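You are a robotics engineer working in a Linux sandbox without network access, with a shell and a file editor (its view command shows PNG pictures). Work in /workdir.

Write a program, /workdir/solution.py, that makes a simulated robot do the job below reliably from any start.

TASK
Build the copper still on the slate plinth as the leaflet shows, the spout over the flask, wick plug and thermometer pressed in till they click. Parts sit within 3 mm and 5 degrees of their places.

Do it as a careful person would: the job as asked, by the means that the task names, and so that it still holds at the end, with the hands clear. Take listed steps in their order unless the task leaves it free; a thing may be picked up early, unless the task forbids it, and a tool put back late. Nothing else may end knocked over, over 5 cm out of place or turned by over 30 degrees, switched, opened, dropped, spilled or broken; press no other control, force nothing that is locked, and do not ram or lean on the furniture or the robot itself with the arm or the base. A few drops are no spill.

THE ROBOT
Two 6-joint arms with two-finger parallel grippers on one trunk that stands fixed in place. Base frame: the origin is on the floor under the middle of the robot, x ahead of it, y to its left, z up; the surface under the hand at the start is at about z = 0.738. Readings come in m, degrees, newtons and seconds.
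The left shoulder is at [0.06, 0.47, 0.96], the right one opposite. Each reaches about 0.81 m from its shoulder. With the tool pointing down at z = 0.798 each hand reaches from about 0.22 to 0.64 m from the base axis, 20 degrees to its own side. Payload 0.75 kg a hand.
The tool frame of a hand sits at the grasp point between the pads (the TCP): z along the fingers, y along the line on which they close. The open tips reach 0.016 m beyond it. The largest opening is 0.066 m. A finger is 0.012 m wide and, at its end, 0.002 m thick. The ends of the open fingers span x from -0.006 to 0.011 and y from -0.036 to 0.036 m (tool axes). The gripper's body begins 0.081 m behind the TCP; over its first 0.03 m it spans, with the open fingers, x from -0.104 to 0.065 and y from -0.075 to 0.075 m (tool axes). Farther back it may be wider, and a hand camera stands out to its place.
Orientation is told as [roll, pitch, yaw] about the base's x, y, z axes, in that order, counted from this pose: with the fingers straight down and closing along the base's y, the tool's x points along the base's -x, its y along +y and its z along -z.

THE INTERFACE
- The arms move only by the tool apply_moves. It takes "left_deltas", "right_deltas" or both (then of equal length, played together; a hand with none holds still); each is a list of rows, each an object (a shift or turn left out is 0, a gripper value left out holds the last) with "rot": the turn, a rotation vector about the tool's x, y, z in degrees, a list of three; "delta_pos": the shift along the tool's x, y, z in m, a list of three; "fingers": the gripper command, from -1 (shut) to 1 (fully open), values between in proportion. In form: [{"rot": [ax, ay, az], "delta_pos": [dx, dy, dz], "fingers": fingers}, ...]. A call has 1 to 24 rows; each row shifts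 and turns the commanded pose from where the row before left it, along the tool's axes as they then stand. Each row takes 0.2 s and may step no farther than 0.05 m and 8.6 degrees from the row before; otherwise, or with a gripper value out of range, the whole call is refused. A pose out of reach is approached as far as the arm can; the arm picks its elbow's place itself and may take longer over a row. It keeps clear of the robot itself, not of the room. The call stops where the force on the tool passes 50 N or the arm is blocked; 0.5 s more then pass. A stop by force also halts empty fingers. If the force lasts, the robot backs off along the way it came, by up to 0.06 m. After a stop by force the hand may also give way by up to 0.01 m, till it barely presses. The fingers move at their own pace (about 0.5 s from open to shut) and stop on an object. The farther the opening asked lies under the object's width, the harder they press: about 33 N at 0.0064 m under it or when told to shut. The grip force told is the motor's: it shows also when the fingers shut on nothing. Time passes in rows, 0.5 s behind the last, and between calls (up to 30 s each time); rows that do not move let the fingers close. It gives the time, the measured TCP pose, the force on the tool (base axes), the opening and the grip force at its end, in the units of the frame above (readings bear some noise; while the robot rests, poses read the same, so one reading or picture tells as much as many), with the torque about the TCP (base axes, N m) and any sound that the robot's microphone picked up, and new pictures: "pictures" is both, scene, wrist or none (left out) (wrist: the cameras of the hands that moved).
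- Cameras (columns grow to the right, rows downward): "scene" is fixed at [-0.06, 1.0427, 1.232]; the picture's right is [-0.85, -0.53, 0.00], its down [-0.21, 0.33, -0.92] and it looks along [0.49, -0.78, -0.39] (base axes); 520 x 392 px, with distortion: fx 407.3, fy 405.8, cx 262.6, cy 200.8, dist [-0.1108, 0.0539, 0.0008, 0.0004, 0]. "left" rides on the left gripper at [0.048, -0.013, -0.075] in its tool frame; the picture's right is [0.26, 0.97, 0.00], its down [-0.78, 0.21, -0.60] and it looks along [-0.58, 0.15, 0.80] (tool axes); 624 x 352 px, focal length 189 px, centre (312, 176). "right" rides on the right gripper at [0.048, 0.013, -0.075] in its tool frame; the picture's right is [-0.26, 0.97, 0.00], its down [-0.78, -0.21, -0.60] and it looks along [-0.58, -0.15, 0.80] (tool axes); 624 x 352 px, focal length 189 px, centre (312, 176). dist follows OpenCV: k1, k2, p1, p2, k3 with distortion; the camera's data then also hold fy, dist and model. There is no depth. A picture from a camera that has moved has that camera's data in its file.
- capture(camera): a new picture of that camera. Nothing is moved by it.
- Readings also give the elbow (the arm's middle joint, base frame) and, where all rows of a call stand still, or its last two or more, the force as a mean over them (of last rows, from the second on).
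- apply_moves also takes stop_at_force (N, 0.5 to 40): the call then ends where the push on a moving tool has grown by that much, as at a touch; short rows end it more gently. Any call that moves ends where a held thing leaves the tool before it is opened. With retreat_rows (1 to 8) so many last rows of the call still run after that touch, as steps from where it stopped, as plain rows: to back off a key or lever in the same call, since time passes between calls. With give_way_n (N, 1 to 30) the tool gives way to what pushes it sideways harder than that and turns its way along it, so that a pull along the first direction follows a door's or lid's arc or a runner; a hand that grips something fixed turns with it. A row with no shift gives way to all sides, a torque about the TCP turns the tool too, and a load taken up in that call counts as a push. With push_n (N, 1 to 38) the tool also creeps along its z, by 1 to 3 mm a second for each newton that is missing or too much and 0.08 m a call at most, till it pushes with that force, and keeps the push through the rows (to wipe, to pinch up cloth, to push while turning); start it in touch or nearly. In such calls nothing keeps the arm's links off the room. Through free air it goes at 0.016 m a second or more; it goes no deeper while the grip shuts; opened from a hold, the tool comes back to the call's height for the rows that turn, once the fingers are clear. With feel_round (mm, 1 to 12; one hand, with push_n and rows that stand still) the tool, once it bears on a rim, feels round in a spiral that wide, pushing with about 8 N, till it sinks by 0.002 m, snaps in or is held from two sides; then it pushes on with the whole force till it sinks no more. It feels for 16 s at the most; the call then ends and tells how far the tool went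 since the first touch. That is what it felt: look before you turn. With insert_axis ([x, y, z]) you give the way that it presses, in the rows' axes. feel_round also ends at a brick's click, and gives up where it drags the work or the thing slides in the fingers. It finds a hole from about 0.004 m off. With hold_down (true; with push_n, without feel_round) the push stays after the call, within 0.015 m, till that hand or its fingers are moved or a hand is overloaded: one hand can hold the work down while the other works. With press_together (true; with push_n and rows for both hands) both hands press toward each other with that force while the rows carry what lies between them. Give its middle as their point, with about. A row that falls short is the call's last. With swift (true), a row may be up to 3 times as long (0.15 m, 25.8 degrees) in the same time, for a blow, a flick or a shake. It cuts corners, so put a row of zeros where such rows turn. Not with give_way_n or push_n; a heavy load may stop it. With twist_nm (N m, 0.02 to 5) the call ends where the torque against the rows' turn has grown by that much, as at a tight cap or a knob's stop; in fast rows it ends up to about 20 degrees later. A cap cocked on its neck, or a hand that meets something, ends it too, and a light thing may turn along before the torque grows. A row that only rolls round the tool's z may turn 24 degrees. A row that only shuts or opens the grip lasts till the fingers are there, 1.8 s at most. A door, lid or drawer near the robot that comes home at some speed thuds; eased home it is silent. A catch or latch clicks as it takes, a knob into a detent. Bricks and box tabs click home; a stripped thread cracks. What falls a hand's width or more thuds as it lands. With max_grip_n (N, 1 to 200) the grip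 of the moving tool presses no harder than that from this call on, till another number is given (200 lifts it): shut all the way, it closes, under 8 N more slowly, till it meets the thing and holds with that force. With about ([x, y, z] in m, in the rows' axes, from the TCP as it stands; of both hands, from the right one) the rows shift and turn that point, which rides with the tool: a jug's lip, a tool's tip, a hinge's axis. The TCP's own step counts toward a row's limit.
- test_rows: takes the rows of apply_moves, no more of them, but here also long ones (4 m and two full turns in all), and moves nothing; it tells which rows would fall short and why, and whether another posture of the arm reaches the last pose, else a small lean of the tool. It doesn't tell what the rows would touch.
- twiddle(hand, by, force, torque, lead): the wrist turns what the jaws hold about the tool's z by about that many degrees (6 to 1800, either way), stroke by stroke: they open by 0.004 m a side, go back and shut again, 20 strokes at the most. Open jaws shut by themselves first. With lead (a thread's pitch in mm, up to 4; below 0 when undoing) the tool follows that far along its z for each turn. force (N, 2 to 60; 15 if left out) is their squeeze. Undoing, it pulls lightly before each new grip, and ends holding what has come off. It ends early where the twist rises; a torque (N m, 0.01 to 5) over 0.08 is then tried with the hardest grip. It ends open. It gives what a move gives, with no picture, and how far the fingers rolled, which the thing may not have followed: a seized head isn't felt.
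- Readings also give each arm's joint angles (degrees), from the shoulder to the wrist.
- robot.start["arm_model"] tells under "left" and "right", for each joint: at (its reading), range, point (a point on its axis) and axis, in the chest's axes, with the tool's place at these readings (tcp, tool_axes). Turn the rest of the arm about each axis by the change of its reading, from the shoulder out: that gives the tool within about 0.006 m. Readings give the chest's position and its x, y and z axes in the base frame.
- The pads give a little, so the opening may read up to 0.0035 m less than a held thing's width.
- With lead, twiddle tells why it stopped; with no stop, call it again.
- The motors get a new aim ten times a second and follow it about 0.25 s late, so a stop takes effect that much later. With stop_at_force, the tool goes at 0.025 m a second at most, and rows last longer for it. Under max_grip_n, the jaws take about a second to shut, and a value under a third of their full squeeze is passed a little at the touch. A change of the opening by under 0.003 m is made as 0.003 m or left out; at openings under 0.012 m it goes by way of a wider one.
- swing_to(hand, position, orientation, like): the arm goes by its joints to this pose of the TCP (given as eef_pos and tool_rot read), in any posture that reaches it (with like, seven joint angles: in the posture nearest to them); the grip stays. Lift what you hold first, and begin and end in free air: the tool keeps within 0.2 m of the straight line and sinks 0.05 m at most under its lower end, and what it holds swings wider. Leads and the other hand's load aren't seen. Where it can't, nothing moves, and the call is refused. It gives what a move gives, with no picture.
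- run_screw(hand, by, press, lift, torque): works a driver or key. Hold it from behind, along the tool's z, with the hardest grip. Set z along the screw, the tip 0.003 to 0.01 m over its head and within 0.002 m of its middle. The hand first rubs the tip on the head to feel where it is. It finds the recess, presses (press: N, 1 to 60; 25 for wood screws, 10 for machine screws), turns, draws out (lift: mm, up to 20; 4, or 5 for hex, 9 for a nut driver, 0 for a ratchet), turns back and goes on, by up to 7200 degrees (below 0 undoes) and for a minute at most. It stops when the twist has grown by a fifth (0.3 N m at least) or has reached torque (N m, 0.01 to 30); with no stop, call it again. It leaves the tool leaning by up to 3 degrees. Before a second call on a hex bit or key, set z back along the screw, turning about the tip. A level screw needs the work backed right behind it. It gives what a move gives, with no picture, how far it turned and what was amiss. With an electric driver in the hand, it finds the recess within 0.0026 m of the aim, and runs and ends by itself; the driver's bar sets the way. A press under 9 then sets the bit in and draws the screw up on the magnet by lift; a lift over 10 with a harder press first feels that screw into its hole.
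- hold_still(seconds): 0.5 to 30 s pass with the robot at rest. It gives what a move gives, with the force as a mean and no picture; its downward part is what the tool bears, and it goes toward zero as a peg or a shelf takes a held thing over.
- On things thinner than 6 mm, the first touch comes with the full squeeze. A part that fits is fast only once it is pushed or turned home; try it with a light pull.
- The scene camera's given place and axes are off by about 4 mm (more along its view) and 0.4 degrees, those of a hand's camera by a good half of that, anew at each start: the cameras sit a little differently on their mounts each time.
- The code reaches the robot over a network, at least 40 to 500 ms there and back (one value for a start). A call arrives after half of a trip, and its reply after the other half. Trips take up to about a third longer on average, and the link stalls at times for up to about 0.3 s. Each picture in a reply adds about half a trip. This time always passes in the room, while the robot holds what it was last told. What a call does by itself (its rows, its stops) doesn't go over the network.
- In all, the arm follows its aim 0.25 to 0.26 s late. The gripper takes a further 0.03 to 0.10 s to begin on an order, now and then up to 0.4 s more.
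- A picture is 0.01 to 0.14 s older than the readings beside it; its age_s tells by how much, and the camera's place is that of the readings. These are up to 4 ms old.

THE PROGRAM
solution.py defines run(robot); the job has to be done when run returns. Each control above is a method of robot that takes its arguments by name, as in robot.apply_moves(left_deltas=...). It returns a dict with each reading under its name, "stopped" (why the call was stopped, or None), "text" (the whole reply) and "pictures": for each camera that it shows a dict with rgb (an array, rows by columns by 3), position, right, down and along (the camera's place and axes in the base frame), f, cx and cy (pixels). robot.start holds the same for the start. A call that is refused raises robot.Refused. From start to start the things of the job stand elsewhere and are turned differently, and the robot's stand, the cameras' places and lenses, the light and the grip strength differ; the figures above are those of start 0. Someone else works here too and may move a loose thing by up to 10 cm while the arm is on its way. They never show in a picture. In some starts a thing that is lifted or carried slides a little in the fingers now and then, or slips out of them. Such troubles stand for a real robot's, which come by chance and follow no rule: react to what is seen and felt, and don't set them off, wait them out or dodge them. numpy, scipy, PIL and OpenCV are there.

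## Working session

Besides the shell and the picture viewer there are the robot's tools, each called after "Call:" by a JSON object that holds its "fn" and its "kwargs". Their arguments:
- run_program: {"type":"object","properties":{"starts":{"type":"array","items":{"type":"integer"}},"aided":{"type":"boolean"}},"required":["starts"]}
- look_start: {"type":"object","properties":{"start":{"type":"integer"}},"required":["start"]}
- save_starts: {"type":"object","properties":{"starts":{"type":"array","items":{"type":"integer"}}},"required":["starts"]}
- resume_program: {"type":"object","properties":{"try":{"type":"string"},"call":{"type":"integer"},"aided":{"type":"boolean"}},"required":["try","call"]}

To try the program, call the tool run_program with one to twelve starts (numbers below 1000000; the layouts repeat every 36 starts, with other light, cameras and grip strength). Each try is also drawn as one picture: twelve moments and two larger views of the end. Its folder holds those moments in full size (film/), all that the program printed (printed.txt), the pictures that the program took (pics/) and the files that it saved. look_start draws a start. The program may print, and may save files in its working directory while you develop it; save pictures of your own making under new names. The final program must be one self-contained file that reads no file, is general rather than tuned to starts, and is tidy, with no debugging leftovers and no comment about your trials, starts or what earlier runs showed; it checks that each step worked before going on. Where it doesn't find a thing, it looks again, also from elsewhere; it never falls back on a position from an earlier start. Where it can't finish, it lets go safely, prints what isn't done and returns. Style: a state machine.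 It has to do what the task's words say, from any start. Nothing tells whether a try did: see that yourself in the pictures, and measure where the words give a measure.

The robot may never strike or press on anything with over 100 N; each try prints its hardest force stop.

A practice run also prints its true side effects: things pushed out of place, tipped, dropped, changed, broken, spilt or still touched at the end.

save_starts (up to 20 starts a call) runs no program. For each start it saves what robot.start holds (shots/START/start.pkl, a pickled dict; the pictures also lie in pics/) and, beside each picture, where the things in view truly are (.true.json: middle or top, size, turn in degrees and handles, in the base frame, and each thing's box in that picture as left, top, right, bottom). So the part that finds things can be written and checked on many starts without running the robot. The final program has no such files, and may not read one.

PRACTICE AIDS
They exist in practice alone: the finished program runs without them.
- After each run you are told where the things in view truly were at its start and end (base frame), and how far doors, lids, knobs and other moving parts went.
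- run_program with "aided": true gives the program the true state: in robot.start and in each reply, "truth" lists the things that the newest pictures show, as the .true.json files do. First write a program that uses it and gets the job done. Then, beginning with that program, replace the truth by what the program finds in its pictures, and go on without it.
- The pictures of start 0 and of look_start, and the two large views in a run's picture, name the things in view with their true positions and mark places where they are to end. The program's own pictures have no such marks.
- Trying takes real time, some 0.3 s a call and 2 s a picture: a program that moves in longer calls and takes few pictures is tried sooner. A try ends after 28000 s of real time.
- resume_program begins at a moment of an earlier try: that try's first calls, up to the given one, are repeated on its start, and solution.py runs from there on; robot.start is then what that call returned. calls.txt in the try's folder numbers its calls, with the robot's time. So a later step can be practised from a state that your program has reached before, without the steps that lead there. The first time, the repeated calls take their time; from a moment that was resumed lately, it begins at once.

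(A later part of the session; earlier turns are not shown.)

```bash
cd /workdir && cat src/g_world.py
```

```text
# ---------------------------------------------------------------- what is known of the room

MOUNT = {hand: pose([0.0478, side * 0.0125, -0.0747], Rotation.from_matrix(np.array(
    [[-side * 0.2558, 0.9667, 0], [-0.7757, -side * 0.2052, -0.5968], [-0.577, -side * 0.1528, 0.8023]]).T).as_matrix())
    for hand, side in (("left", -1), ("right", 1))}
POSTURE_ERROR = np.array([0.15, 0.25, 0.25, 0.3, 0.3, 0.3])
BALL = unit(np.array([(x, y, z) for x in (-1, 0, 1) for y in (-1, 0, 1) for z in (-1, 0, 1) if x or y or z]))


class FingerEdges(Shape):
    """The outline of the open fingers, by which a camera's place on its hand is measured."""

    def __init__(self):
        lines = [(FINGER_TIP[0], FINGER_TIP[1], 0.1, 0.9, 6), (FINGER_TIP[3], FINGER_HEEL[3], 0.03, 0.8, 40),
                 (FINGER_TIP[0], FINGER_HEEL[0], 0.03, 0.7, 40)]
        points = np.vstack([a + np.linspace(s0, s1, n)[:, None] * (b - a) for a, b, s0, s1, n in lines])
        runs = np.vstack([np.tile(unit(b - a), (n, 1)) for a, b, _, _, n in lines])
        runs = np.vstack([runs, runs * [1, -1, 1]])
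        self.creases = np.hstack([np.vstack(both_fingers(points, WIDEST)), runs, runs])
        self.solids = self.back = ()
        self.middle, self.radius = np.zeros(3), 0.0


class Thing:
    """A pose that hangs on a parent (an arm, another thing or nothing), with six entries in the world's covariance."""

    def __init__(self, name, parent, local, index):
        self.name, self.parent, self.local, self.index = name, parent, local, slice(index, index + 6)
        self.shape = SHAPES.get(name)
        self.known = False          # its place is known
        self.built = False          # it sits where the leaflet shows it

    @property
    def T(self):
        return self.parent.T @ self.local if self.parent else self.local

    @property
    def body(self):
        return Body(self.name, self.shape, self.T)

    def own_jacobian(self, pivot):
        T = self.T
        R = T[:3, :3]
        return np.block([[R, np.cross(R.T, pivot - T[:3, 3]).T], [0 * R, R]])

    def jacobian(self, pivot):
        J = self.parent.jacobian(pivot) if self.parent else np.zeros((6, STATES))
        J[:, self.index] = self.own_jacobian(pivot)
        return J

    def correct(self, change):
        self.local = self.local @ pose(change[:3], turn(change[3:]))


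class World:
    """One Kalman filter over the arms' errors, the cameras' mounts, the table and all things on it."""

    def __init__(self, robot):
        self.robot, self.P = robot, np.zeros((STATES, STATES))
        self.arms = [Arm(robot, "left", 0), Arm(robot, "right", 15)]
        indices = iter(range(30, STATES, 6))
        self.table = Thing("table", None, pose([0.45, 0, 0.74]), next(indices))
        self.P[self.table.index, self.table.index] = scatter(0, 0, height=10)
        self.things = {name: Thing(name, self.table, np.eye(4), next(indices)) for name in SHAPES}
        for arm in self.arms:
            self.P[arm.index, arm.index] = np.diag(np.r_[1.2, 1.2, 1.2, 3, 3, 3, POSTURE_ERROR, [4 * MM] * 3] ** 2)
            arm.camera = Thing("camera", arm, MOUNT[arm.hand], next(indices))
            self.P[arm.camera.index, arm.camera.index] = scatter(1.4, 0.25, height=3)
        self.frames = [*self.arms, *[arm.camera for arm in self.arms], self.table, *self.things.values()]

    def other(self, arm):
        return self.arms[arm is self.arms[0]]

    def bodies(self, *without):
        return [t.body for t in self.things.values() if t.known and t not in without]

    # The filter.

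    def update(self, H, S, step, after=0.0):
        """Takes in that the quantities H x, of covariance S, were found at step with the covariance after."""
        K = np.linalg.solve(S, H @ self.P).T
        self.P -= K @ (S - after) @ K.T
        self.P = (self.P + self.P.T) / 2
        change = K @ step
        for frame in self.frames:
            frame.correct(change[frame.index])

    def loosen(self, thing, S):
        """The thing may have moved: adds a covariance, told in base axes about its middle."""
        back = np.linalg.inv(thing.own_jacobian(thing.body.middle))
        self.P[thing.index, thing.index] += back @ S @ back.T

    def drift(self, arm, least=0.0):
        """The part of the arm's errors that goes with its posture changes as it moves."""
        keep = math.exp(-np.sum((arm.q - arm.settled_at) ** 2) / 35 ** 2 - least)
        arm.settled_at, i = arm.q.copy(), slice(arm.index.start + 6, arm.index.start + 12)
        self.P[i] *= keep
        self.P[:, i] *= keep
        self.P[i, i] += np.diag(POSTURE_ERROR ** 2) * (1 - keep ** 2)
        arm.correct(np.r_[np.zeros(6), arm.errors[6:12] * (keep - 1), np.zeros(3)])

    def hang(self, thing, parent):
        """From now on the thing moves with that parent."""
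        T = thing.T
        old = thing.jacobian(T[:3, 3]) - parent.jacobian(T[:3, 3])
        A = np.eye(STATES)
        A[thing.index] = np.linalg.solve(thing.own_jacobian(T[:3, 3]), old)
        self.P = A @ self.P @ A.T
        thing.parent, thing.local = parent, inv(parent.T) @ T

    def put(self, thing, T, S, parent=None):
        """Forgets where the thing was: it is at T, within the covariance S, on the parent or the table."""
        thing.parent = parent or self.table
        thing.local, thing.known = inv(thing.parent.T) @ T, True
        self.P[thing.index] = self.P[:, thing.index] = 0
        self.loosen(thing, S)

    def tie(self, thing, frame, T, pivot, noise):
        """Takes in that the thing is at T, which moves with the frame, within the noise (about the pivot)."""
        H = thing.jacobian(pivot) - frame.jacobian(pivot)
        carried = T @ inv(thing.T)
        self.update(H, H @ self.P @ H.T + noise, np.r_[apply(carried, pivot) - pivot, rotvec(carried)])

    def doubt(self, thing, frame, pivot):
        """The covariance of a thing's pose as seen from a frame."""
        H = thing.jacobian(pivot) - frame.jacobian(pivot)
        return H @ self.P @ H.T

    # Pictures.

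    def picture(self, arm):
        """A new picture, with the hands masked out."""
        for each in self.arms:
            self.drift(each)
        other = self.other(arm)
        balls = [middle + radius * BALL for middle, radius in zip(*other.body_balls(other.angles))]
        picture = self.robot.capture(camera=arm.hand)["pictures"][arm.hand]
        return View(picture, arm.camera.T, arm.fingers() + other.fingers() + balls)

    def measure_mount(self, arm):
        """Finds the camera's place on the hand from the open fingers in its picture."""
        view = View(self.robot.capture(camera=arm.hand)["pictures"][arm.hand], arm.camera.T)
        H = arm.jacobian(arm.T[:3, 3]) - arm.camera.jacobian(arm.T[:3, 3])
        S = H @ self.P @ H.T + scatter(0.2, 0.05)
        match = fit(view, Body("fingers", FingerEdges(), arm.T), S)
        if match and match.support > 0.5:
            self.update(H, S, match.step, match.covariance)
            return True
        return False

    def match(self, arm, view, thing, slack=None):
        """Fits one thing to the view and takes in the result; slack is a covariance by which it may have moved.

        Gives True if it is there, False if it isn't and None if the view can't tell."""
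        body, view.camera = thing.body, arm.camera.T
        others, sight = self.bodies(thing), body.middle - view.camera[:3, 3]
        distance, edges = np.linalg.norm(sight), Edges(view, body, others)
        H = thing.jacobian(body.middle) - arm.camera.jacobian(body.middle)
        S = H @ self.P @ H.T + scatter(0.2 + 1.2 * distance, 0.02 / body.shape.radius, 0.3 + 4 * distance,
                                       axis=sight / distance)
        match = fit(view, body, S, others, edges)
        if match and slack is not None and match.merit < 0.7:
            moved = fit(view, body, S + slack, others, edges)
            if moved and moved.merit > max(match.merit + 0.1, 0.35):
                match, S = moved, S + slack
                self.loosen(thing, slack)
        self.note(thing, match)
        if match is None or match.merit < 0.27:
            return False if match and match.count > 50 else None
        self.update(H, S, match.step, match.covariance)
        return True

    def note(self, thing, match):
        pass

    def look(self, arm, slack=None):
        """Takes a picture and fits all known things to it; gives the view and what it told of each."""
        view, seen, slack = self.picture(arm), {}, dict(slack or {})
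        if arm.load:
            self.loosen(arm.load, scatter(0.2, 0.25))
            slack[arm.load] = scatter(3, 1, 0.2, 6, axis=arm.T[:3, 1])
        shown = [(len(Edges(view, t.body, self.bodies(t), cell=4)), t) for t in self.things.values() if t.known]
        for count, thing in sorted(shown, key=lambda pair: -pair[0]):
            if count >= 12:
                seen[thing] = self.match(arm, view, thing, slack.get(thing))
        view.camera = arm.camera.T
        return view, seen

    def stray(self, thing, views):
        """A pose of the thing that the views bear out clearly better than the known one, if there is one."""
        body, others = thing.body, self.bodies(thing)

        def merit(candidate):
            return sum(m.merit for m in (fit(view, candidate, scatter(0.7, 0.5), others) for view in views) if m)

        moved = [m.body for m in (fit(view, body, scatter(4, 6), others) for view in views) if m]
        best = max(moved, key=merit, default=body)
        return best.T if merit(best) > merit(body) + 0.09 * len(views) else None

    # Taking and leaving things.

    def take(self, arm, thing, pad):
        """The fingers have shut on the thing: it lies square between the pads at that point and rides along."""
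        self.drift(arm, 0.03)
        self.hang(thing, arm)
        arm.load, thing.built, across = thing, False, arm.T[:3, 1]
        self.loosen(thing, scatter(0.4, 1.5, 2.0, 0.7, axis=across))
        T = thing.T
        axis, pad = T[:3, 2], apply(arm.T, pad)
        point = T[:3, 3] + axis * ((pad - T[:3, 3]) @ axis)
        squared = turn_between(axis, axis - across * (axis @ across))
        T = nudged(T, np.r_[across * ((pad - point) @ across), rotvec(squared)], point)
        noise = scatter(100, 0, 0.3, axis=across) + scatter(0, 100, 0, 0.5, axis=unit(np.cross(across, axis)))
        self.tie(thing, arm, T, point, noise)

    def leave(self, arm, parent):
        """The fingers have opened: the load stays on the parent."""
        self.drift(arm, 0.03)
        self.hang(arm.load, parent)
        arm.load = None
```

```bash
cd /workdir && cat src/h_plan.py
```

```text
# ---------------------------------------------------------------- keeping clear

PLATFORM = np.array([(-1.0, -1.0, 0.0), (0.185, 1.0, 0.84)])
FAR = 0.03


class Space:
    """What one arm, with its fingers so far open, has to keep clear of."""

    def __init__(self, world, arm, opening, bodies, load=None, partner_at=()):
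        self.arm, self.bodies, self.floor = arm, bodies, world.table.T[2, 3]
        self.points = np.vstack(both_fingers(FINGER_POINTS, opening))
        if load:
            points = load.shape.points
            self.points = np.vstack([self.points, apply(inv(arm.T) @ load.T, points[::1 + len(points) // 90])])
        partner, self.partner = world.other(arm), np.zeros((0, 4))
        fingers = np.vstack(both_fingers(np.array([(3, 4, 4), (0, 10, -22), (0, 15, -55)]) * MM, partner.opening))
        for q in partner_at:
            self.partner = np.vstack([self.partner, np.column_stack(partner.body_balls(q)),
                                      np.c_[apply(forward(partner.shoulder, q), fingers), [0.016, 0.022, 0.03] * 2]])

    def gaps(self, q):
        """For each row of joint angles the distance to each obstacle, up to FAR."""
        T = forward(self.arm.shoulder, q)
        middles, radii = self.arm.body_balls(q)
        points = np.concatenate([self.points @ np.swapaxes(T[:, :3, :3], 1, 2) + T[:, None, :3, 3], middles], 1)
        radii = np.r_[np.zeros(len(self.points)), radii + 4 * MM] * np.ones((len(q), 1))
        columns = [points[..., 2] - self.floor - radii, box_distance(points, *PLATFORM) - radii]
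        flat, radii = points.reshape(-1, 3), radii.ravel()
        if len(self.partner):
            columns.append((cdist(flat, self.partner[:, :3]) - self.partner[:, 3]).min(1) - radii - 0.012)
        spans = cdist(flat, np.reshape([body.middle for body in self.bodies], (-1, 3))) - radii[:, None]
        for body, span in zip(self.bodies, spans.T):
            gap = np.full(len(flat), FAR)
            k = np.flatnonzero(span < body.shape.radius + FAR)
            gap[k] = body.shape.distance(apply(inv(body.T), flat[k]), radii[k] + FAR) - radii[k]
            columns.append(gap)
        return np.minimum(np.stack([c.reshape(len(q), -1).min(1) for c in columns], 1), FAR)

    def route(self, goal):
        """Joint angles to pass, in straight joint moves, from where the arm stands to the goal."""
        arm, ends = self.arm, np.array([self.arm.angles, goal])
        poses, end_gaps = forward(arm.shoulder, ends), self.gaps(ends)
        nodes = list(ends)
        for q, T in zip(ends, poses):
            back = unit((arm.shoulder - T[:3, 3]) * [1, 1, 0])
            moves = [(4, 0), (8, 0), (13, 0), (19, 0), (26, 0), (5, 5), (10, 5), (17, 8), (25, 10), (3, 12), (12, 16)]
            nodes += list(arm.solve_near(np.array([shifted(T, (a * UP + b * back) / 100) for a, b in moves]), q))
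            for wrist in (ends[0, 3:], ends[1, 3:], (0, 45, ends[0, 5]), (0, 45, ends[1, 5])):
                nodes += [np.r_[q[0], -25, 105, wrist], np.r_[q[0], -20, 70, wrist]]
        nodes = np.array([q for q in nodes if np.isfinite(q).all()])

        def clear(qs):
            T = forward(arm.shoulder, qs)
            away = cdist(T[:, :3, 3], poses[:, :3, 3]) + 0.001 * np.abs(qs[:, None, 3:] - ends[:, 3:]).max(2)
            need = np.minimum((np.minimum(0.7 * end_gaps, end_gaps - MM) + 0.15 * away[..., None]).min(1), 0.022)
            return (self.gaps(qs) >= need).all(1)

        nodes = nodes[np.r_[True, True, clear(nodes[2:])]]
        spans = np.abs(nodes[:, None] - nodes) * [1.0, 1.0, 0.7, 0.35, 0.35, 0.25]
        costs, tested = np.linalg.norm(spans, axis=2) + 8.0, set()
        costs += 60.0 * (nodes[:, None, 4] * nodes[:, 4] < 0) * (1 + 2 * (np.minimum(
            *np.meshgrid(*[forward(arm.shoulder, nodes)[:, 2, 3]] * 2)) < self.floor + 0.25))
        while True:
            lengths, before = dijkstra(costs, indices=1, return_predecessors=True)
            if not np.isfinite(lengths[0]):
                raise Trouble(f"the {arm.hand} arm finds no free way")
            path = [0]
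            while path[-1] != 1:
                path.append(before[path[-1]])
            for i, j in zip(path, path[1:]):
                if (i, j) not in tested:
                    tested.add((i, j))
                    if not clear(np.linspace(nodes[i], nodes[j], 4 + int(spans[i, j].sum() / 1.5))[1:-1]).all():
                        costs[i, j] = costs[j, i] = np.inf
                        break
            else:
                return nodes[path[1:]]


def strain(arm, q):
    """The cost of joint angles near their limits, a stretched elbow or a straight wrist."""
    q = q - arm.bias
    room = np.minimum(q - Q_LOW, Q_HIGH - q) / [15, 10, 22, 25, 12, 20]
    room = np.concatenate([room, (np.abs(q[..., 4:5]) - 12) / 20], -1)
    return np.where((room > 0).all(-1), (2.5 * np.maximum(1 - room, 0) ** 2).sum(-1), np.inf)


# ---------------------------------------------------------------- choosing grips and ways

PITCHES = np.array([-100, -88, -76, -66, -56, -45, -30, -15, 0, 12, 24, 36, 46, 55, 63, 70, 77, 84, 92, 100, 115, 130])
TURNS = np.arange(0, 360, 15)


def grips(step):
    """Tool poses in the part's frame, by pitch about the line of the pads and turn about the part's axis."""
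    R = rot(2, TURNS)[None] @ rot(1, 180 - PITCHES)[:, None]
    G = np.zeros(R.shape[:2] + (4, 4))
    G[..., :3, :3], G[..., 3, 3] = R, 1.0
    G[..., :3, 3] = (step.band * UP - R @ pad_point(step) / MM) * MM
    return G


def pad_point(step):
    """Where the part's axis passes between the pads, in the tool frame."""
    return np.array([3.6 - 0.07 * step.reach, 0, 16 - step.reach]) * MM


def open_for(step):
    return min(WIDEST, (step.width + (11 if step.name == "wick" else 16)) * MM)


def levelled(step, T):
    """The same pose of a round part, told with its y axis level."""
    if step.keyed:
        return T
    level = np.cross(UP, T[:3, 2]) if abs(T[2, 2]) < 0.97 else np.array([0.0, 1.0, 0.0])
    y = T[:3, :3].T @ level
    return T @ pose(rotation=rot(2, heading(y) - 90))


def rate(space, tools, rise):
    """Cost and joint angles (for both ways of the wrist) of tool poses that are reached from above."""
    arm = space.arm
    qs = [arm.solve(tools + np.outer([0, 0, s * rise, 0], [0, 0, 0, 1])) for s in (0, 0.35, 1)]
    lean = np.degrees(np.arccos(np.clip(-tools[..., 2, 2], -1, 1)))
    cost = strain(arm, qs[0]) + 0.5 * strain(arm, qs[2]) + (lean[..., None] / 55) ** 2
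    cost[~(np.abs(qs[2] - qs[0]).max(-1) < 40)] = np.inf
    for q, least in zip(qs, (1.0 * MM, 1.0 * MM, 6 * MM)):
        k = np.isfinite(cost)
        if k.any():
            gaps = space.gaps(q[k])
            crowding = (1.2 * np.maximum(1 - gaps / 0.016, 0) ** 3).sum(1)
            cost[k] += np.where(gaps.min(1) > least, crowding, np.inf)
    return cost, qs[0]


@dataclass
class Leg:
    """One move of a part by one arm."""
    arm: Arm
    grip: np.ndarray        # the tool's pose in the part's frame
    pick: np.ndarray        # joint angles at the pick
    goal: np.ndarray        # where the part goes
    final: bool
    cost: float
    place: np.ndarray = None


def pick_rise(step):
    return (SHAPES[step.name].high[2] / MM - step.band + step.reach + 22) * MM


def seat_rise(step):
    return max((step.depth + step.over + 26) * MM, pick_rise(step))


def pair(step, arm, picks, places, goal, final):
    """The best pick and place that share a grip."""
    (c0, q0), (c1, q1) = picks, places
    best = Leg(arm, None, None, goal, final, np.inf)
    for p in range(len(PITCHES)):
        a, b = np.argwhere(np.isfinite(c0[p])), np.argwhere(np.isfinite(c1[p]))
        if len(a) and len(b):
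            qa, qb = q0[p][tuple(a.T)], q1[p][tuple(b.T)]
            cost = c0[p][tuple(a.T)][:, None] + 1.3 * c1[p][tuple(b.T)] + 1.5 * (a[:, 1:] != b[:, 1])
            cost += cdist(qa[:, 3:], qb[:, 3:], "cityblock") / 250 + np.abs(qa[:, 3:] - REST[3:]).sum(1)[:, None] / 400
            if step.keyed:
                cost[a[:, :1] != b[:, 0]] = np.inf
            i, j = np.unravel_index(np.argmin(cost), cost.shape)
            if cost[i, j] < best.cost:
                best = Leg(arm, grips(step)[p, a[i, 0]], qa[i], goal, final, cost[i, j])
    return best


def free_spots(world, step, count=7):
    """Places on the table, within reach of both arms, where the part can be put down."""
    thing, floor = world.things[step.name], world.table.T[2, 3]
    spots = np.stack(np.meshgrid(np.arange(0.25, 0.62, 0.015), np.arange(-0.27, 0.28, 0.015), [floor]), -1).reshape(-1, 3)
    taken = np.vstack([apply(b.T, b.shape.points[::3]) for b in world.bodies(thing)])
    room = cKDTree(taken[:, :2]).query(spots[:, :2])[0] - np.abs(thing.shape.points[:, 1]).max()
    reach = np.max([np.linalg.norm((spots - arm.shoulder)[:, :2], axis=1) for arm in world.arms], axis=0)
    merit = np.where(room > 0.018, np.minimum(room, 0.05) - 0.3 * reach, -np.inf)
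    chosen = []
    while len(chosen) < count and np.isfinite(merit.max()):
        chosen.append(spots[np.argmax(merit)])
        merit[np.linalg.norm(spots - chosen[-1], axis=1) < 0.055] = -np.inf
    return chosen


def rests(world, step, spot):
    """Poses in which the part stays put at a spot on the table."""
    if step.name == "pipe":
        return []
    if step.clicks:
        lying = pose([0, 0, step.width * MM / 2], rot(1, 90)) @ at(z=-step.band)
        return [pose(spot, rot(2, a)) @ lying for a in (0, 90, 180, 270)]
    if not step.keyed:
        return [pose(spot)]
    taken = cKDTree(np.vstack([apply(b.T, b.shape.points[::3]) for b in world.bodies(world.things[step.name])])[:, :2])
    poses = [pose(spot, rot(2, a)) for a in range(0, 360, 60)]
    return [T for T in poses if taken.query(apply(T, SHAPES[step.name].points)[:, :2])[0].min() > 0.018]


def seat_pose(world, step):
    """Where the part is to sit, on the parts as they stand."""
    things = world.things
    T = pose((things[step.base].T @ step.seat)[:3, 3], things["plinth"].T[:3, :3])
    if step.name == "pipe":
        span = apply(things["coil"].T, [0, 0, 0.094]) - T[:3, 3]
        T[:3, :3] = rot(2, heading(span))
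        T[:3, 3] += T[:3, 0] * (np.linalg.norm(span[:2]) - PIPE_SPAN * MM) / 2
    return T


def plan(world, step):
    """The next leg of a part's way to its seat: straight there, or to a spot where it is gripped anew."""
    thing, G = world.things[step.name], grips(step)
    others = world.bodies(thing)

    def options(T, rise):
        body = thing.body.at(T)
        return [rate(Space(world, arm, open_for(step), others + [body]), T @ G, rise) for arm in world.arms]

    seat = seat_pose(world, step)
    picks, seats = options(levelled(step, thing.T), pick_rise(step)), options(seat, seat_rise(step))
    legs = [pair(step, arm, a, b, seat, True) for arm, a, b in zip(world.arms, picks, seats)]
    if min(leg.cost for leg in legs) > 6:
        for rest in (T for spot in free_spots(world, step) for T in rests(world, step, spot)):
            there = options(rest, pick_rise(step))
            onward = min(pair(step, arm, a, b, seat, True).cost for arm, a, b in zip(world.arms, there, seats))
            for arm, a, b in zip(world.arms, picks, there):
                leg = pair(step, arm, a, b, rest, False)
                leg.cost = 0.55 * leg.cost + onward + 1.5
                legs.append(leg)
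    best = min(legs, key=lambda leg: leg.cost)
    if not np.isfinite(best.cost):
        raise Trouble(f"no grip takes the {step.name} to its place")
    best.grip = inv(thing.T) @ levelled(step, thing.T) @ best.grip
    return best


def plan_carry(world, step, arm, goal, rise):
    """The turn about its axis with which the held part is best put at the goal, and the joint angles there."""
    thing = arm.load
    hold = inv(thing.local)
    spins = [0.0] if step.keyed else np.arange(0, 360, 7.5) + 90 - heading(hold[:3, 1])
    spins = np.array([pose(rotation=rot(2, a)) for a in spins])
    space = Space(world, arm, open_for(step), world.bodies(thing))
    cost, q = rate(space, goal @ spins @ hold, rise)
    cost = cost + np.abs(q - arm.angles)[..., 3:].sum(-1) / 300 + 1.2 * (q[..., 4] * arm.angles[4] < 0)
    i, j = np.unravel_index(np.argmin(np.nan_to_num(cost, nan=np.inf)), cost.shape)
    if not np.isfinite(cost[i, j]):
        raise Trouble(f"the {step.name} can't be set down as it is held")
    return spins[i], q[i, j]


def viewpoints(world, arm, space, point, beside=None):
    """Joint angles from which the arm's camera sees a point, best first; beside is a direction to look across."""
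    d, high, around, roll = (a.ravel() for a in np.meshgrid(
        [0.15, 0.18, 0.22, 0.27, 0.33, 0.4, 0.48], [10, 22, 35, 50, 65], np.arange(0, 360, 18), [0, -35, 35, 140, 220]))
    R = rot(2, around) @ rot(1, 90 + high) @ rot(2, 90 + roll)
    cameras = np.tile(np.eye(4), (len(d), 1, 1))
    cameras[:, :3, :3], cameras[:, :3, 3] = R @ rot(0, -12), point - d[:, None] * R[:, :, 2]
    q = arm.solve(cameras @ inv(arm.camera.local))
    cost = d / 0.07 + ((high - 25) / 30) ** 2
    if beside is not None:
        cost += 1.2 * (R[:, :2, 2] @ unit(beside[:2])) ** 2
    cost = cost[:, None] + strain(arm, q) + np.abs(q[..., 3:] - REST[3:]).sum(-1) / 150 + 2.0 * (q[..., 4] < 0)
    order = np.argsort(np.nan_to_num(cost, nan=np.inf).ravel())[:np.isfinite(cost).sum()]
    for start in range(0, min(len(order), 800), 80):
        batch = order[start:start + 80]
        for k in batch[space.gaps(q.reshape(-1, 6)[batch]).min(1) > 0.024]:
            yield q.reshape(-1, 6)[k], cameras[k // 2, :3, 3]
```

```bash
cd /workdir && cat src/j_job.py exp/devrun.py exp/truth.py
```

```text
# ---------------------------------------------------------------- the job

SURVEY = [(0.27, 0.43, 0), (0.43, 0.41, 12), (0.45, 0.22, 18), (0.28, 0.22, 0), (0.29, 0.02, 12), (0.45, 0.04, 36)]


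def next_try(misses):
    """The offset (mm) at which a part most likely goes into its seat, after it bore on the rim at the misses."""
    spots = np.stack(np.meshgrid(*[np.linspace(-4, 4, 21)] * 2), -1).reshape(-1, 2)
    chance = np.exp(-0.5 * (spots ** 2).sum(1) / 1.1 ** 2) + 0.01
    for miss in misses:
        chance *= 1 - 0.85 * np.exp(-0.5 * ((spots - miss) ** 2).sum(1) / 0.9 ** 2)
    return spots[np.argmax(np.exp(-0.5 * cdist(spots, spots) ** 2 / 0.9 ** 2) @ chance)]


class Job:
    """The state machine. Each state is a method that gives the next one."""

    def __init__(self, robot):
        self.world = World(robot)
        self.step = self.leg = self.spin = None
        self.eyes, self.misses = [], []
        self.attempts = {step.name: 0 for step in STEPS}

    def run(self, state):
        while state:
            try:
                state = state()
            except Trouble as trouble:
                print("trouble:", trouble)
                state = self.recover

    @property
    def part(self):
        return self.world.things[self.step.name]

    # Getting about.

    def space(self, arm, *partner_at):
        world = self.world
        return Space(world, arm, arm.opening, world.bodies(arm.load), arm.load, [world.other(arm).angles, *partner_at])

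    def go(self, arm, angles):
        arm.travel(self.space(arm).route(angles))

    def park(self, arm):
        if np.abs(arm.angles - REST).max() > 8:
            self.go(arm, REST)

    def watch(self, arm, point, partner_goal):
        """Takes the arm to where its camera shows the point; False if there is no such place."""
        world, partner = self.world, self.world.other(arm)
        space = self.space(arm, partner_goal)
        screens = [b for b in space.bodies if b.shape.distance(apply(inv(b.T), point[None]), 1.0)[0] > 0.035]
        middles, radii = space.partner[:, :3], space.partner[:, 3]
        for tried, (q, eye) in enumerate(viewpoints(world, arm, space, point, point - partner.camera.T[:3, 3])):
            sight = np.linspace(eye, point, 20)[:17]
            aside = unit(np.cross(UP, point - eye)) * 0.015
            if tried > 150 or hidden(eye, point + np.array([-aside, 0 * aside, aside]), screens).any():
                continue
            if (cdist(sight, middles) - radii).min() > 0.004:
                try:
                    route = space.route(q)
                except Trouble:
                    continue
                arm.travel(route)
                return True
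        return False

    # The states.

    def survey(self):
        """Measures the cameras' mounts and looks over the table."""
        world = self.world
        for arm in world.arms:
            arm.grip(WIDEST)
            world.measure_mount(arm)
            arm.follow([REST])
        return self.choose

    def choose(self):
        """Picks the next step of the leaflet and plans the part's way."""
        self.step = next((step for step in STEPS if not self.world.things[step.name].built), None)
        if self.step is None:
            return self.finish
        self.attempts[self.step.name] += 1
        if self.attempts[self.step.name] > 6:
            return self.finish
        self.leg = plan(self.world, self.step)
        return self.approach

    def approach(self):
        """Goes over the part and sees that it is still there."""
        world, part, arm = self.world, self.part, self.leg.arm
        self.park(world.other(arm))
        arm.grip(open_for(self.step))
        planned = part.body.middle
        self.go(arm, arm.solve_near(shifted(part.T @ self.leg.grip, pick_rise(self.step) * UP), self.leg.pick))
        if not world.look(arm, {part: scatter(8, 1, 0.3, 10)})[1].get(part):
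            raise Trouble(f"the {part.name} is not where it was")
        return self.grasp if np.linalg.norm(part.body.middle - planned) < 0.008 else self.choose

    def grasp(self):
        """Brings the open fingers down round the part and shuts them."""
        world, step, part, arm = self.world, self.step, self.part, self.leg.arm
        pad, near = pad_point(step), (pick_rise(step) - 0.016) * UP
        arm.line(shifted(part.T @ self.leg.grip, near))
        world.look(arm)
        arm.settle(shifted(part.T @ self.leg.grip, near), pad, 0.8, 2.0, 1.2)
        arm.line(shifted(part.T @ self.leg.grip, 0.002 * UP), pace=0.3)
        arm.settle(part.T @ self.leg.grip, pad, 1.0, 0.9, 1.0)
        arm.grip(0.0)
        if not -5.5 < arm.opening / MM - step.width < 2.5:
            raise Trouble(f"the fingers missed the {part.name}")
        world.take(arm, part, pad)
        return self.lift

    def lift(self):
        """Lifts the part and sees how it sits in the fingers."""
        arm = self.leg.arm
        arm.line(shifted(arm.T, pick_rise(self.step) * UP))
        self.world.look(arm)
        return self.carry

    def goal(self, gap=0.0, aside=(0, 0)):
        """The tool's pose that holds the part so many mm over and beside its goal."""
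        T = seat_pose(self.world, self.step) if self.leg.final else self.leg.goal
        return shifted(T @ self.spin @ inv(self.part.local), np.r_[aside, gap] * MM)

    def carry(self):
        """Takes the part over its goal."""
        step, leg, arm = self.step, self.leg, self.leg.arm
        goal, rise = (seat_pose(self.world, step), seat_rise(step)) if leg.final else (leg.goal, pick_rise(step))
        self.spin, leg.place = plan_carry(self.world, step, arm, goal, rise)
        self.go(arm, arm.solve_near(self.goal(rise / MM), leg.place))
        self.world.look(arm)
        return self.align if leg.final else self.set_down

    def foot(self):
        """The point of the held part that has to meet its seat, in the tool frame."""
        return apply(self.part.local, [0, 0, 0.042 if self.step.name == "pipe" else 0])

    def offset(self):
        """Where the foot of the held part is, from its goal (mm)."""
        arm = self.leg.arm
        return -arm.miss(self.goal(), apply(arm.T, self.foot()))[:3] / MM

    def look_with_all(self):
        for eye in self.eyes:
            self.world.look(eye)

    def align(self):
        """Brings the part down close to its seat, with both cameras on it."""
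        world, step, arm = self.world, self.step, self.leg.arm
        helper = world.other(arm)
        rim = apply(self.goal(step.depth + 3), self.foot())
        self.eyes, self.misses = [arm], []
        if self.watch(helper, rim, self.leg.place):
            self.eyes.append(helper)
            world.look(helper)
        for gap in [step.depth + step.over + 9] + [step.depth + 9] * (step.over > 10):
            arm.line(self.goal(gap), pace=0.3)
            arm.settle(self.goal(gap), self.foot(), 1.2, 2.5)
            self.look_with_all()
        return self.insert

    def lower(self, aside=(0, 0)):
        """Lowers the held part till it bears on something; gives how far over its goal it then is (mm)."""
        arm, behind, target = self.leg.arm, 0.0, self.offset()[2]
        while behind < 4 and target > -12:
            target -= 2.0 if behind > 1.5 else 7.0 if 9 < target < self.step.depth - 5 else 3.2
            arm.line(self.goal(target, aside), pace=0.15, learn=False)
            behind = self.offset()[2] - target
            if behind < 1.2:
                arm.learn()
        return target + behind

    def insert(self):
        """Lines the part up just over its seat and lowers it; after a miss it tries a little to the side."""
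        step, arm = self.step, self.leg.arm
        aside, lean = next_try(self.misses), 0.3 if step.name == "pipe" else 0.7
        arm.line(self.goal(step.depth + 3.5, aside), pace=0.2)
        self.look_with_all()
        arm.settle(self.goal(step.depth + 2.5, aside), self.foot(), 0.5, 1.2, lean)
        if self.lower(aside) < (step.depth - 2.0 if step.clicks else 0.5 * step.depth):
            return self.press if step.clicks else self.release
        self.misses.append(self.offset()[:2])
        arm.line(self.goal(max(self.offset()[2], step.depth) + 7, aside), pace=0.3)
        if len(self.misses) > 9:
            raise Trouble(f"the {step.name} does not go in")
        return self.insert

    def press(self):
        """Presses the held part down till it clicks."""
        arm = self.leg.arm
        anchor, start = arm.T, arm.wrench[2]
        for _ in range(16):
            if "click" in arm.push(4.0, apply(arm.T, self.foot()), anchor) or arm.wrench[2] - start > 32:
                break
        return self.release

    def set_down(self):
        """Puts the part on the table, to grip it anew."""
        arm = self.leg.arm
        arm.line(self.goal(6), pace=0.3)
        arm.settle(self.goal(4), self.foot(), 2.0)
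        self.lower()
        self.eyes = [arm]
        return self.release

    def release(self):
        """Lets go and draws the fingers up."""
        world, step, part, arm = self.world, self.step, self.part, self.leg.arm
        arm.command([arm.q + arm.lead.mean(0)], pace=0.3)
        arm.grip(open_for(step))
        world.leave(arm, world.things[step.base] if self.leg.final else world.table)
        world.loosen(part, scatter(0.8, 1.5, 2.0, 0.5))
        if self.leg.final:
            seat = seat_pose(world, step)
            upright = turn_between(part.T[:3, 2], seat[:3, 2]) @ part.T[:3, :3]
            world.tie(part, part.parent, pose(seat[:3, 3], upright), seat[:3, 3], scatter(0.8, 0.3, 0.4, 100))
        arm.line(shifted(arm.T, pick_rise(step) * UP), pace=0.3)
        return self.check

    def check(self):
        """Sees that the part sits as it should."""
        world, step, part = self.world, self.step, self.part
        looks = [world.look(eye) for eye in self.eyes]
        moved = world.stray(part, [view for view, _ in looks])
        if moved is not None:
            world.put(part, moved, scatter(1.5, 1.5), part.parent)
        if self.leg.final:
            seat = seat_pose(world, step)
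            part.built = (np.linalg.norm(part.T[:3, 3] - seat[:3, 3]) < 3 * MM and angle_between(part.T[:3, 2], UP) < 4
                          and not (step.keyed and angle_between(part.T[:3, 0], seat[:3, 0]) > 3.5))
        return self.choose

    def recover(self):
        return None

    def finish(self):
        """Takes the hands clear and tells what is left undone."""
        for arm in self.world.arms:
            self.park(arm)
        missing = [step.name for step in STEPS if not self.world.things[step.name].built]
        print("Not done: " + ", ".join(missing) if missing else "The still is built.")
        return None


def run(robot):
    job = Job(robot)
    job.run(job.survey)


# ======================= development wrapper
import pickle, time, os, json, traceback
np.set_printoptions(precision=1, suppress=True, linewidth=170)
DEV=dict(aided=True, resume=None, stop=None)
#DEVOPTS

def overlay(view, bodies, k=2):
    im=cv2.resize((255*(view.rgb[:,:,::-1]/255.)**.75).astype(np.uint8),None,fx=k,fy=k,interpolation=cv2.INTER_CUBIC)
    for b in bodies:
        e=Edges(view,b,[o for o in bodies if o is not b]); s=e.support(view)
        for (x,y),q in zip((e.uv+.5)*k-.5,s): cv2.circle(im,(int(round(x)),int(round(y))),0,(255,255,0) if q>.4 else (255,0,255),-1)
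    return im[::-1,::-1].copy()

class Logged:
    def __init__(s, robot):
        s.r=robot; s.start=robot.start; s.Refused=robot.Refused; s.log=[]; s.n=0; s.truth={}; s.fresh={}; s.pic=None; s.t=0
        s.see(robot.start)
    def see(s,r):
        if r.get('truth'):
            s.fresh=true_poses(r['truth']); s.truth.update(s.fresh); s.raw=r['truth']
    def __getattr__(s, name):
        if name.startswith('__'): raise AttributeError(name)
        def f(**k):
            try: r=getattr(s.r,name)(**k)
            except s.Refused as e: print('  REFUSED',name,str(e)[:300]); raise
            s.n+=1; s.t=r.get('time_s',s.t)
            if name=='capture': s.see(r); s.pic=r['pictures'][k['camera']]
            if r.get('stopped') or 'out of reach' in r['text']: print('  STOPPED',s.n,r.get('stopped'),[l for l in r['text'].split('\n') if 'reach' in l])
            snd=[l for l in r['text'].split('\n') if 'sound' in l.lower() or 'heard' in l.lower() or 'click' in l.lower() or 'thud' in l.lower()]
            if snd: print('  SOUND',s.n,snd)
            s.log.append((s.n,name,k,{a:b for a,b in r.items() if a!='pictures'})); return r
        return f

LOOKS=[]; NOTES=[]
def _note(self,thing,m): NOTES.append((thing.name,None if m is None else (round(float(m.support),2),m.count,round(m.surprise))))
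World.note=_note
_look=World.look
def look(self,arm,slack=None):
    NOTES.clear(); t0=time.process_time(); view,seen=_look(self,arm,slack); R=self.robot; t1=time.process_time()
    LOOKS.append(dict(n=R.n,hand=arm.hand,pic=R.pic,camera=view.camera,clear=(view.clear>0),bodies={b.name:b.T for b in self.bodies()},truth=dict(R.fresh),raw=getattr(R,'raw',None),state=STATE[0],q=[a.q for a in self.arms],opening=[a.opening for a in self.arms],tools=[a.T for a in self.arms]))
    LOOKS[-1]['clear']=np.packbits(LOOKS[-1]['clear'])
    j=JOB[0]; focus=[j.step.name,j.step.base] if j.step else []
    o=' '.join(f'{n[:4]}{m}' for n,m in NOTES if n in focus or (m and m[0]<.3 and m[1]>50))
    if j.step and j.step.name in R.fresh:
        ref='plinth' if STATE[0] in('approach','grasp','lift') else j.step.base
        if ref in R.truth:
            e=(j.part.T[:3,3]-self.things[ref].T[:3,3])-(R.truth[j.step.name][:3,3]-R.truth[ref][:3,3]); o+=f' | err vs {ref[:4]} {e*1e3}'
        o+=f" tilt {angle_between(j.part.T[:3,2],UP):.1f}/{[t['tilt'] for t in R.raw if NAME.get(t['name'])==j.step.name]}"
    print(f'   look {R.n} {arm.hand[0]} {t1-t0:.1f}s',o.replace(', ',','))
    return view,seen
World.look=look
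_settle=Arm.settle
def settle(self,goal,point,*a):
    n=self.robot.n; r=_settle(self,goal,point,*a); m=self.miss(goal,apply(self.T,point)); print(f'   settle {self.robot.n-n}x',m[:3]*1e3,np.degrees(m[3:])); return r
Arm.settle=settle
_line=Arm.line
def line(self,goal,pace=.5,learn=True):
    _line(self,goal,pace,learn)
    if not learn: m=self.miss(goal,self.T[:3,3]); print(f'   line {self.robot.n} at',JOB[0].offset(),f'behind {-m[2]*1e3:.1f}','F',self.wrench[:3])
Arm.line=line
_push=Arm.push
def push(self,force,point,anchor):
    r=_push(self,force,point,anchor); m=self.miss(anchor,point); tau=-joint_jacobian(self.shoulder,self.angles,self.T[:3,3]).T@self.wrench/math.radians(1)
    print(f'   push {self.robot.n}',m[:3]*1e3,np.degrees(m[3:]),'lead',self.aim-self.q,'tau',tau,'F',self.wrench[:3]); return r
Arm.push=push
_lower=Job.lower
def lower(self,*a):
    h=_lower(self,*a); print(f'   lowered to {h:.1f}'); return h
Job.lower=lower
_travel=Arm.travel
def travel(self,route):
    _travel(self,route); print(f'   travel {self.hand[0]} {len(route)} ->',np.round(self.angles),'off',self.angles-route[-1])
Arm.travel=travel
_stray=World.stray
def stray(self,thing,views):
    r=_stray(self,thing,views)
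    if r is not None: print('   stray',(r[:3,3]-thing.T[:3,3])*1e3,angle_between(r[:3,2],thing.T[:3,2]))
    R=self.robot; st=JOB[0].step
    if st.name in R.fresh and st.base in R.truth: print('   true seat',(R.truth[st.name][:3,3]-R.truth[st.base][:3,3])@R.truth['plinth'][:3,:3]*1e3,'model',st.seat[:3,3]*1e3)
    return r
World.stray=stray
STATE=['']; JOB=[None]

def aided_survey(self):
    world=self.world; R=world.robot
    for arm in world.arms:
        arm.grip(WIDEST); print('mount',world.measure_mount(arm),(arm.camera.local-MOUNT[arm.hand])[:3,3]*1e3); arm.follow([REST])
    z=np.median([T[2,3] for n,T in R.truth.items() if T[2,2]>.9 and n!='pipe'])
    world.table.local[2,3]=z; world.P[world.table.index,world.table.index]=scatter(0,0,height=1)
    def sync():
        for n,T in R.truth.items():
            if not world.things[n].known:
                T=T.copy()
                if T[2,2]>.9 and n!='pipe': T[2,3]=world.table.T[2,3]
                world.put(world.things[n],T,scatter(8,.15,.3,1) if n=='leaflet' else scatter(1,.15,.3,1) if T[2,2]>.9 else scatter(1,6,1))
    sync()
    for arm in world.arms:
        s=1 if arm.hand=='left' else -1
        for x,y,p in SURVEY[::-1]:
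            g=np.array([x,s*y,.965]); arm.follow([arm.solve_near(pose(g,rot(2,heading(g-arm.shoulder))@rot(1,180-p)),REST)])
            view=world.picture(arm); sync(); pl=world.things['plinth']
            if pl.known and np.sqrt(np.trace(world.doubt(pl,arm.camera,pl.body.middle)[:3,:3]))>.008:
                bs=world.bodies(); Es=[Edges(view,b,[o for o in bs if o is not b],cell=4) for b in bs]; E=Es[0]
                E.points=np.vstack([e.points for e in Es]); E.normal=np.vstack([e.normal for e in Es]); piv=arm.T[:3,3]
                H=-arm.camera.jacobian(piv); S=H@world.P@H.T+scatter(1,.1)
                st=max((search(view,E,S,piv,20) for _ in range(3)),key=lambda st:scan(view,E,st[None],piv,1.2)[0]); world.update(H,S+scatter(2,.4),st)
            world.look(arm)
        arm.follow([REST]); print(arm.hand,'errors',arm.errors[:12],arm.errors[12:]*1e3)
    print('unknown',[n for n,t in world.things.items() if not t.known])
    return self.choose
def run(robot):
    R=Logged(robot)
    import sys,types; m=types.ModuleType(__name__); m.__dict__.update(globals()); sys.modules[__name__]=m
    if DEV['resume']:
        job,name,R.truth=pickle.load(open(DEV['resume'],'rb')); job.world.robot=R
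        for n,t in job.world.things.items(): t.shape=SHAPES[n]
        if job.step: job.step=[s for s in STEPS if s.name==job.step.name][0]
        for a in job.world.arms: a.robot=R
        R.n=int(DEV['resume'].split('ck_')[1].split('_')[0])
    else: job=Job(R); name='survey'
    JOB[0]=job
    if DEV['aided']: Job.survey=aided_survey
    os.makedirs('ck',exist_ok=True); t0=time.time()
    try:
        state=getattr(job,name)
        while state:
            name=state.__name__.replace('aided_',''); STATE[0]=name
            print(f"{name} {job.step.name if job.step else ''} call {R.n} t={R.t:.0f} real={time.time()-t0:.0f}"+(f' {job.leg.arm.hand} final={job.leg.final} cost={job.leg.cost:.1f} q={np.round(job.leg.pick)}' if name=='approach' else ''))
            job.world.robot=None
            for a in job.world.arms: a.robot=None
            for t in job.world.things.values(): t.shape=None
            try: pickle.dump((job,name,R.truth),open(f'ck/ck_{R.n}_{name}.pkl','wb'))
            except Exception as e: print('no ck',e)
            for n,t in job.world.things.items(): t.shape=SHAPES[n]
            job.world.robot=R
            for a in job.world.arms: a.robot=R
            if DEV['stop'] and job.step and (job.step.name,name)==tuple(DEV['stop']): break
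            try: state=state()
            except Trouble as t: print('TROUBLE',t); state=job.recover
    except Exception: print(traceback.format_exc())
    finally:
        pickle.dump(R.log,open('log.pkl','wb')); pickle.dump(LOOKS,open('looks.pkl','wb'))


NAME={'slate plinth':'plinth','brass burner':'burner','black stove ring':'stove','copper boiler':'boiler','brass sieve':'sieve','copper column':'column','onion dome':'dome','wooden pillar':'pillar','copper cooler':'cooler','cooling coil':'coil','receiving flask':'flask','swan neck pipe':'pipe','wick plug':'wick','round thermometer':'thermometer','pipe holder':'holder','leaflet':'leaflet'}
def true_pose(t):
    n=NAME[t['name']]; c=np.array(t['centre'],float); R=rot(2,t['yaw'])
    if t['tilt']>8:
        R=R@rot(1,-t['tilt']); return pose(c-R[:,2]*t['size'][2]/2,R)
    c[2]-=t['size'][2]/2
    if n=='cooler': c-=R[:,0]*0.0225
    if n=='leaflet': c+=R[:,0]*0
    if n=='pipe': c-=R[:,0]*0.0595
    return pose(c,R)
def true_poses(things):
    P={NAME[t['name']]:true_pose(t) for t in things if t['name'] in NAME}
    return P
def full_layout(s):
    import glob,json
    P={}
    for k in (s%36,s%36+36,s%36+72,s):
        for f in glob.glob(f'/workdir/shots/{k}/pics/*.true.json'): P.update(true_poses(json.load(open(f))['things']))
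    z=P['plinth'][2,3]
    if 'holder' not in P: P['holder']=P['pipe']@at(59.5,-25,-12)
    return P
```

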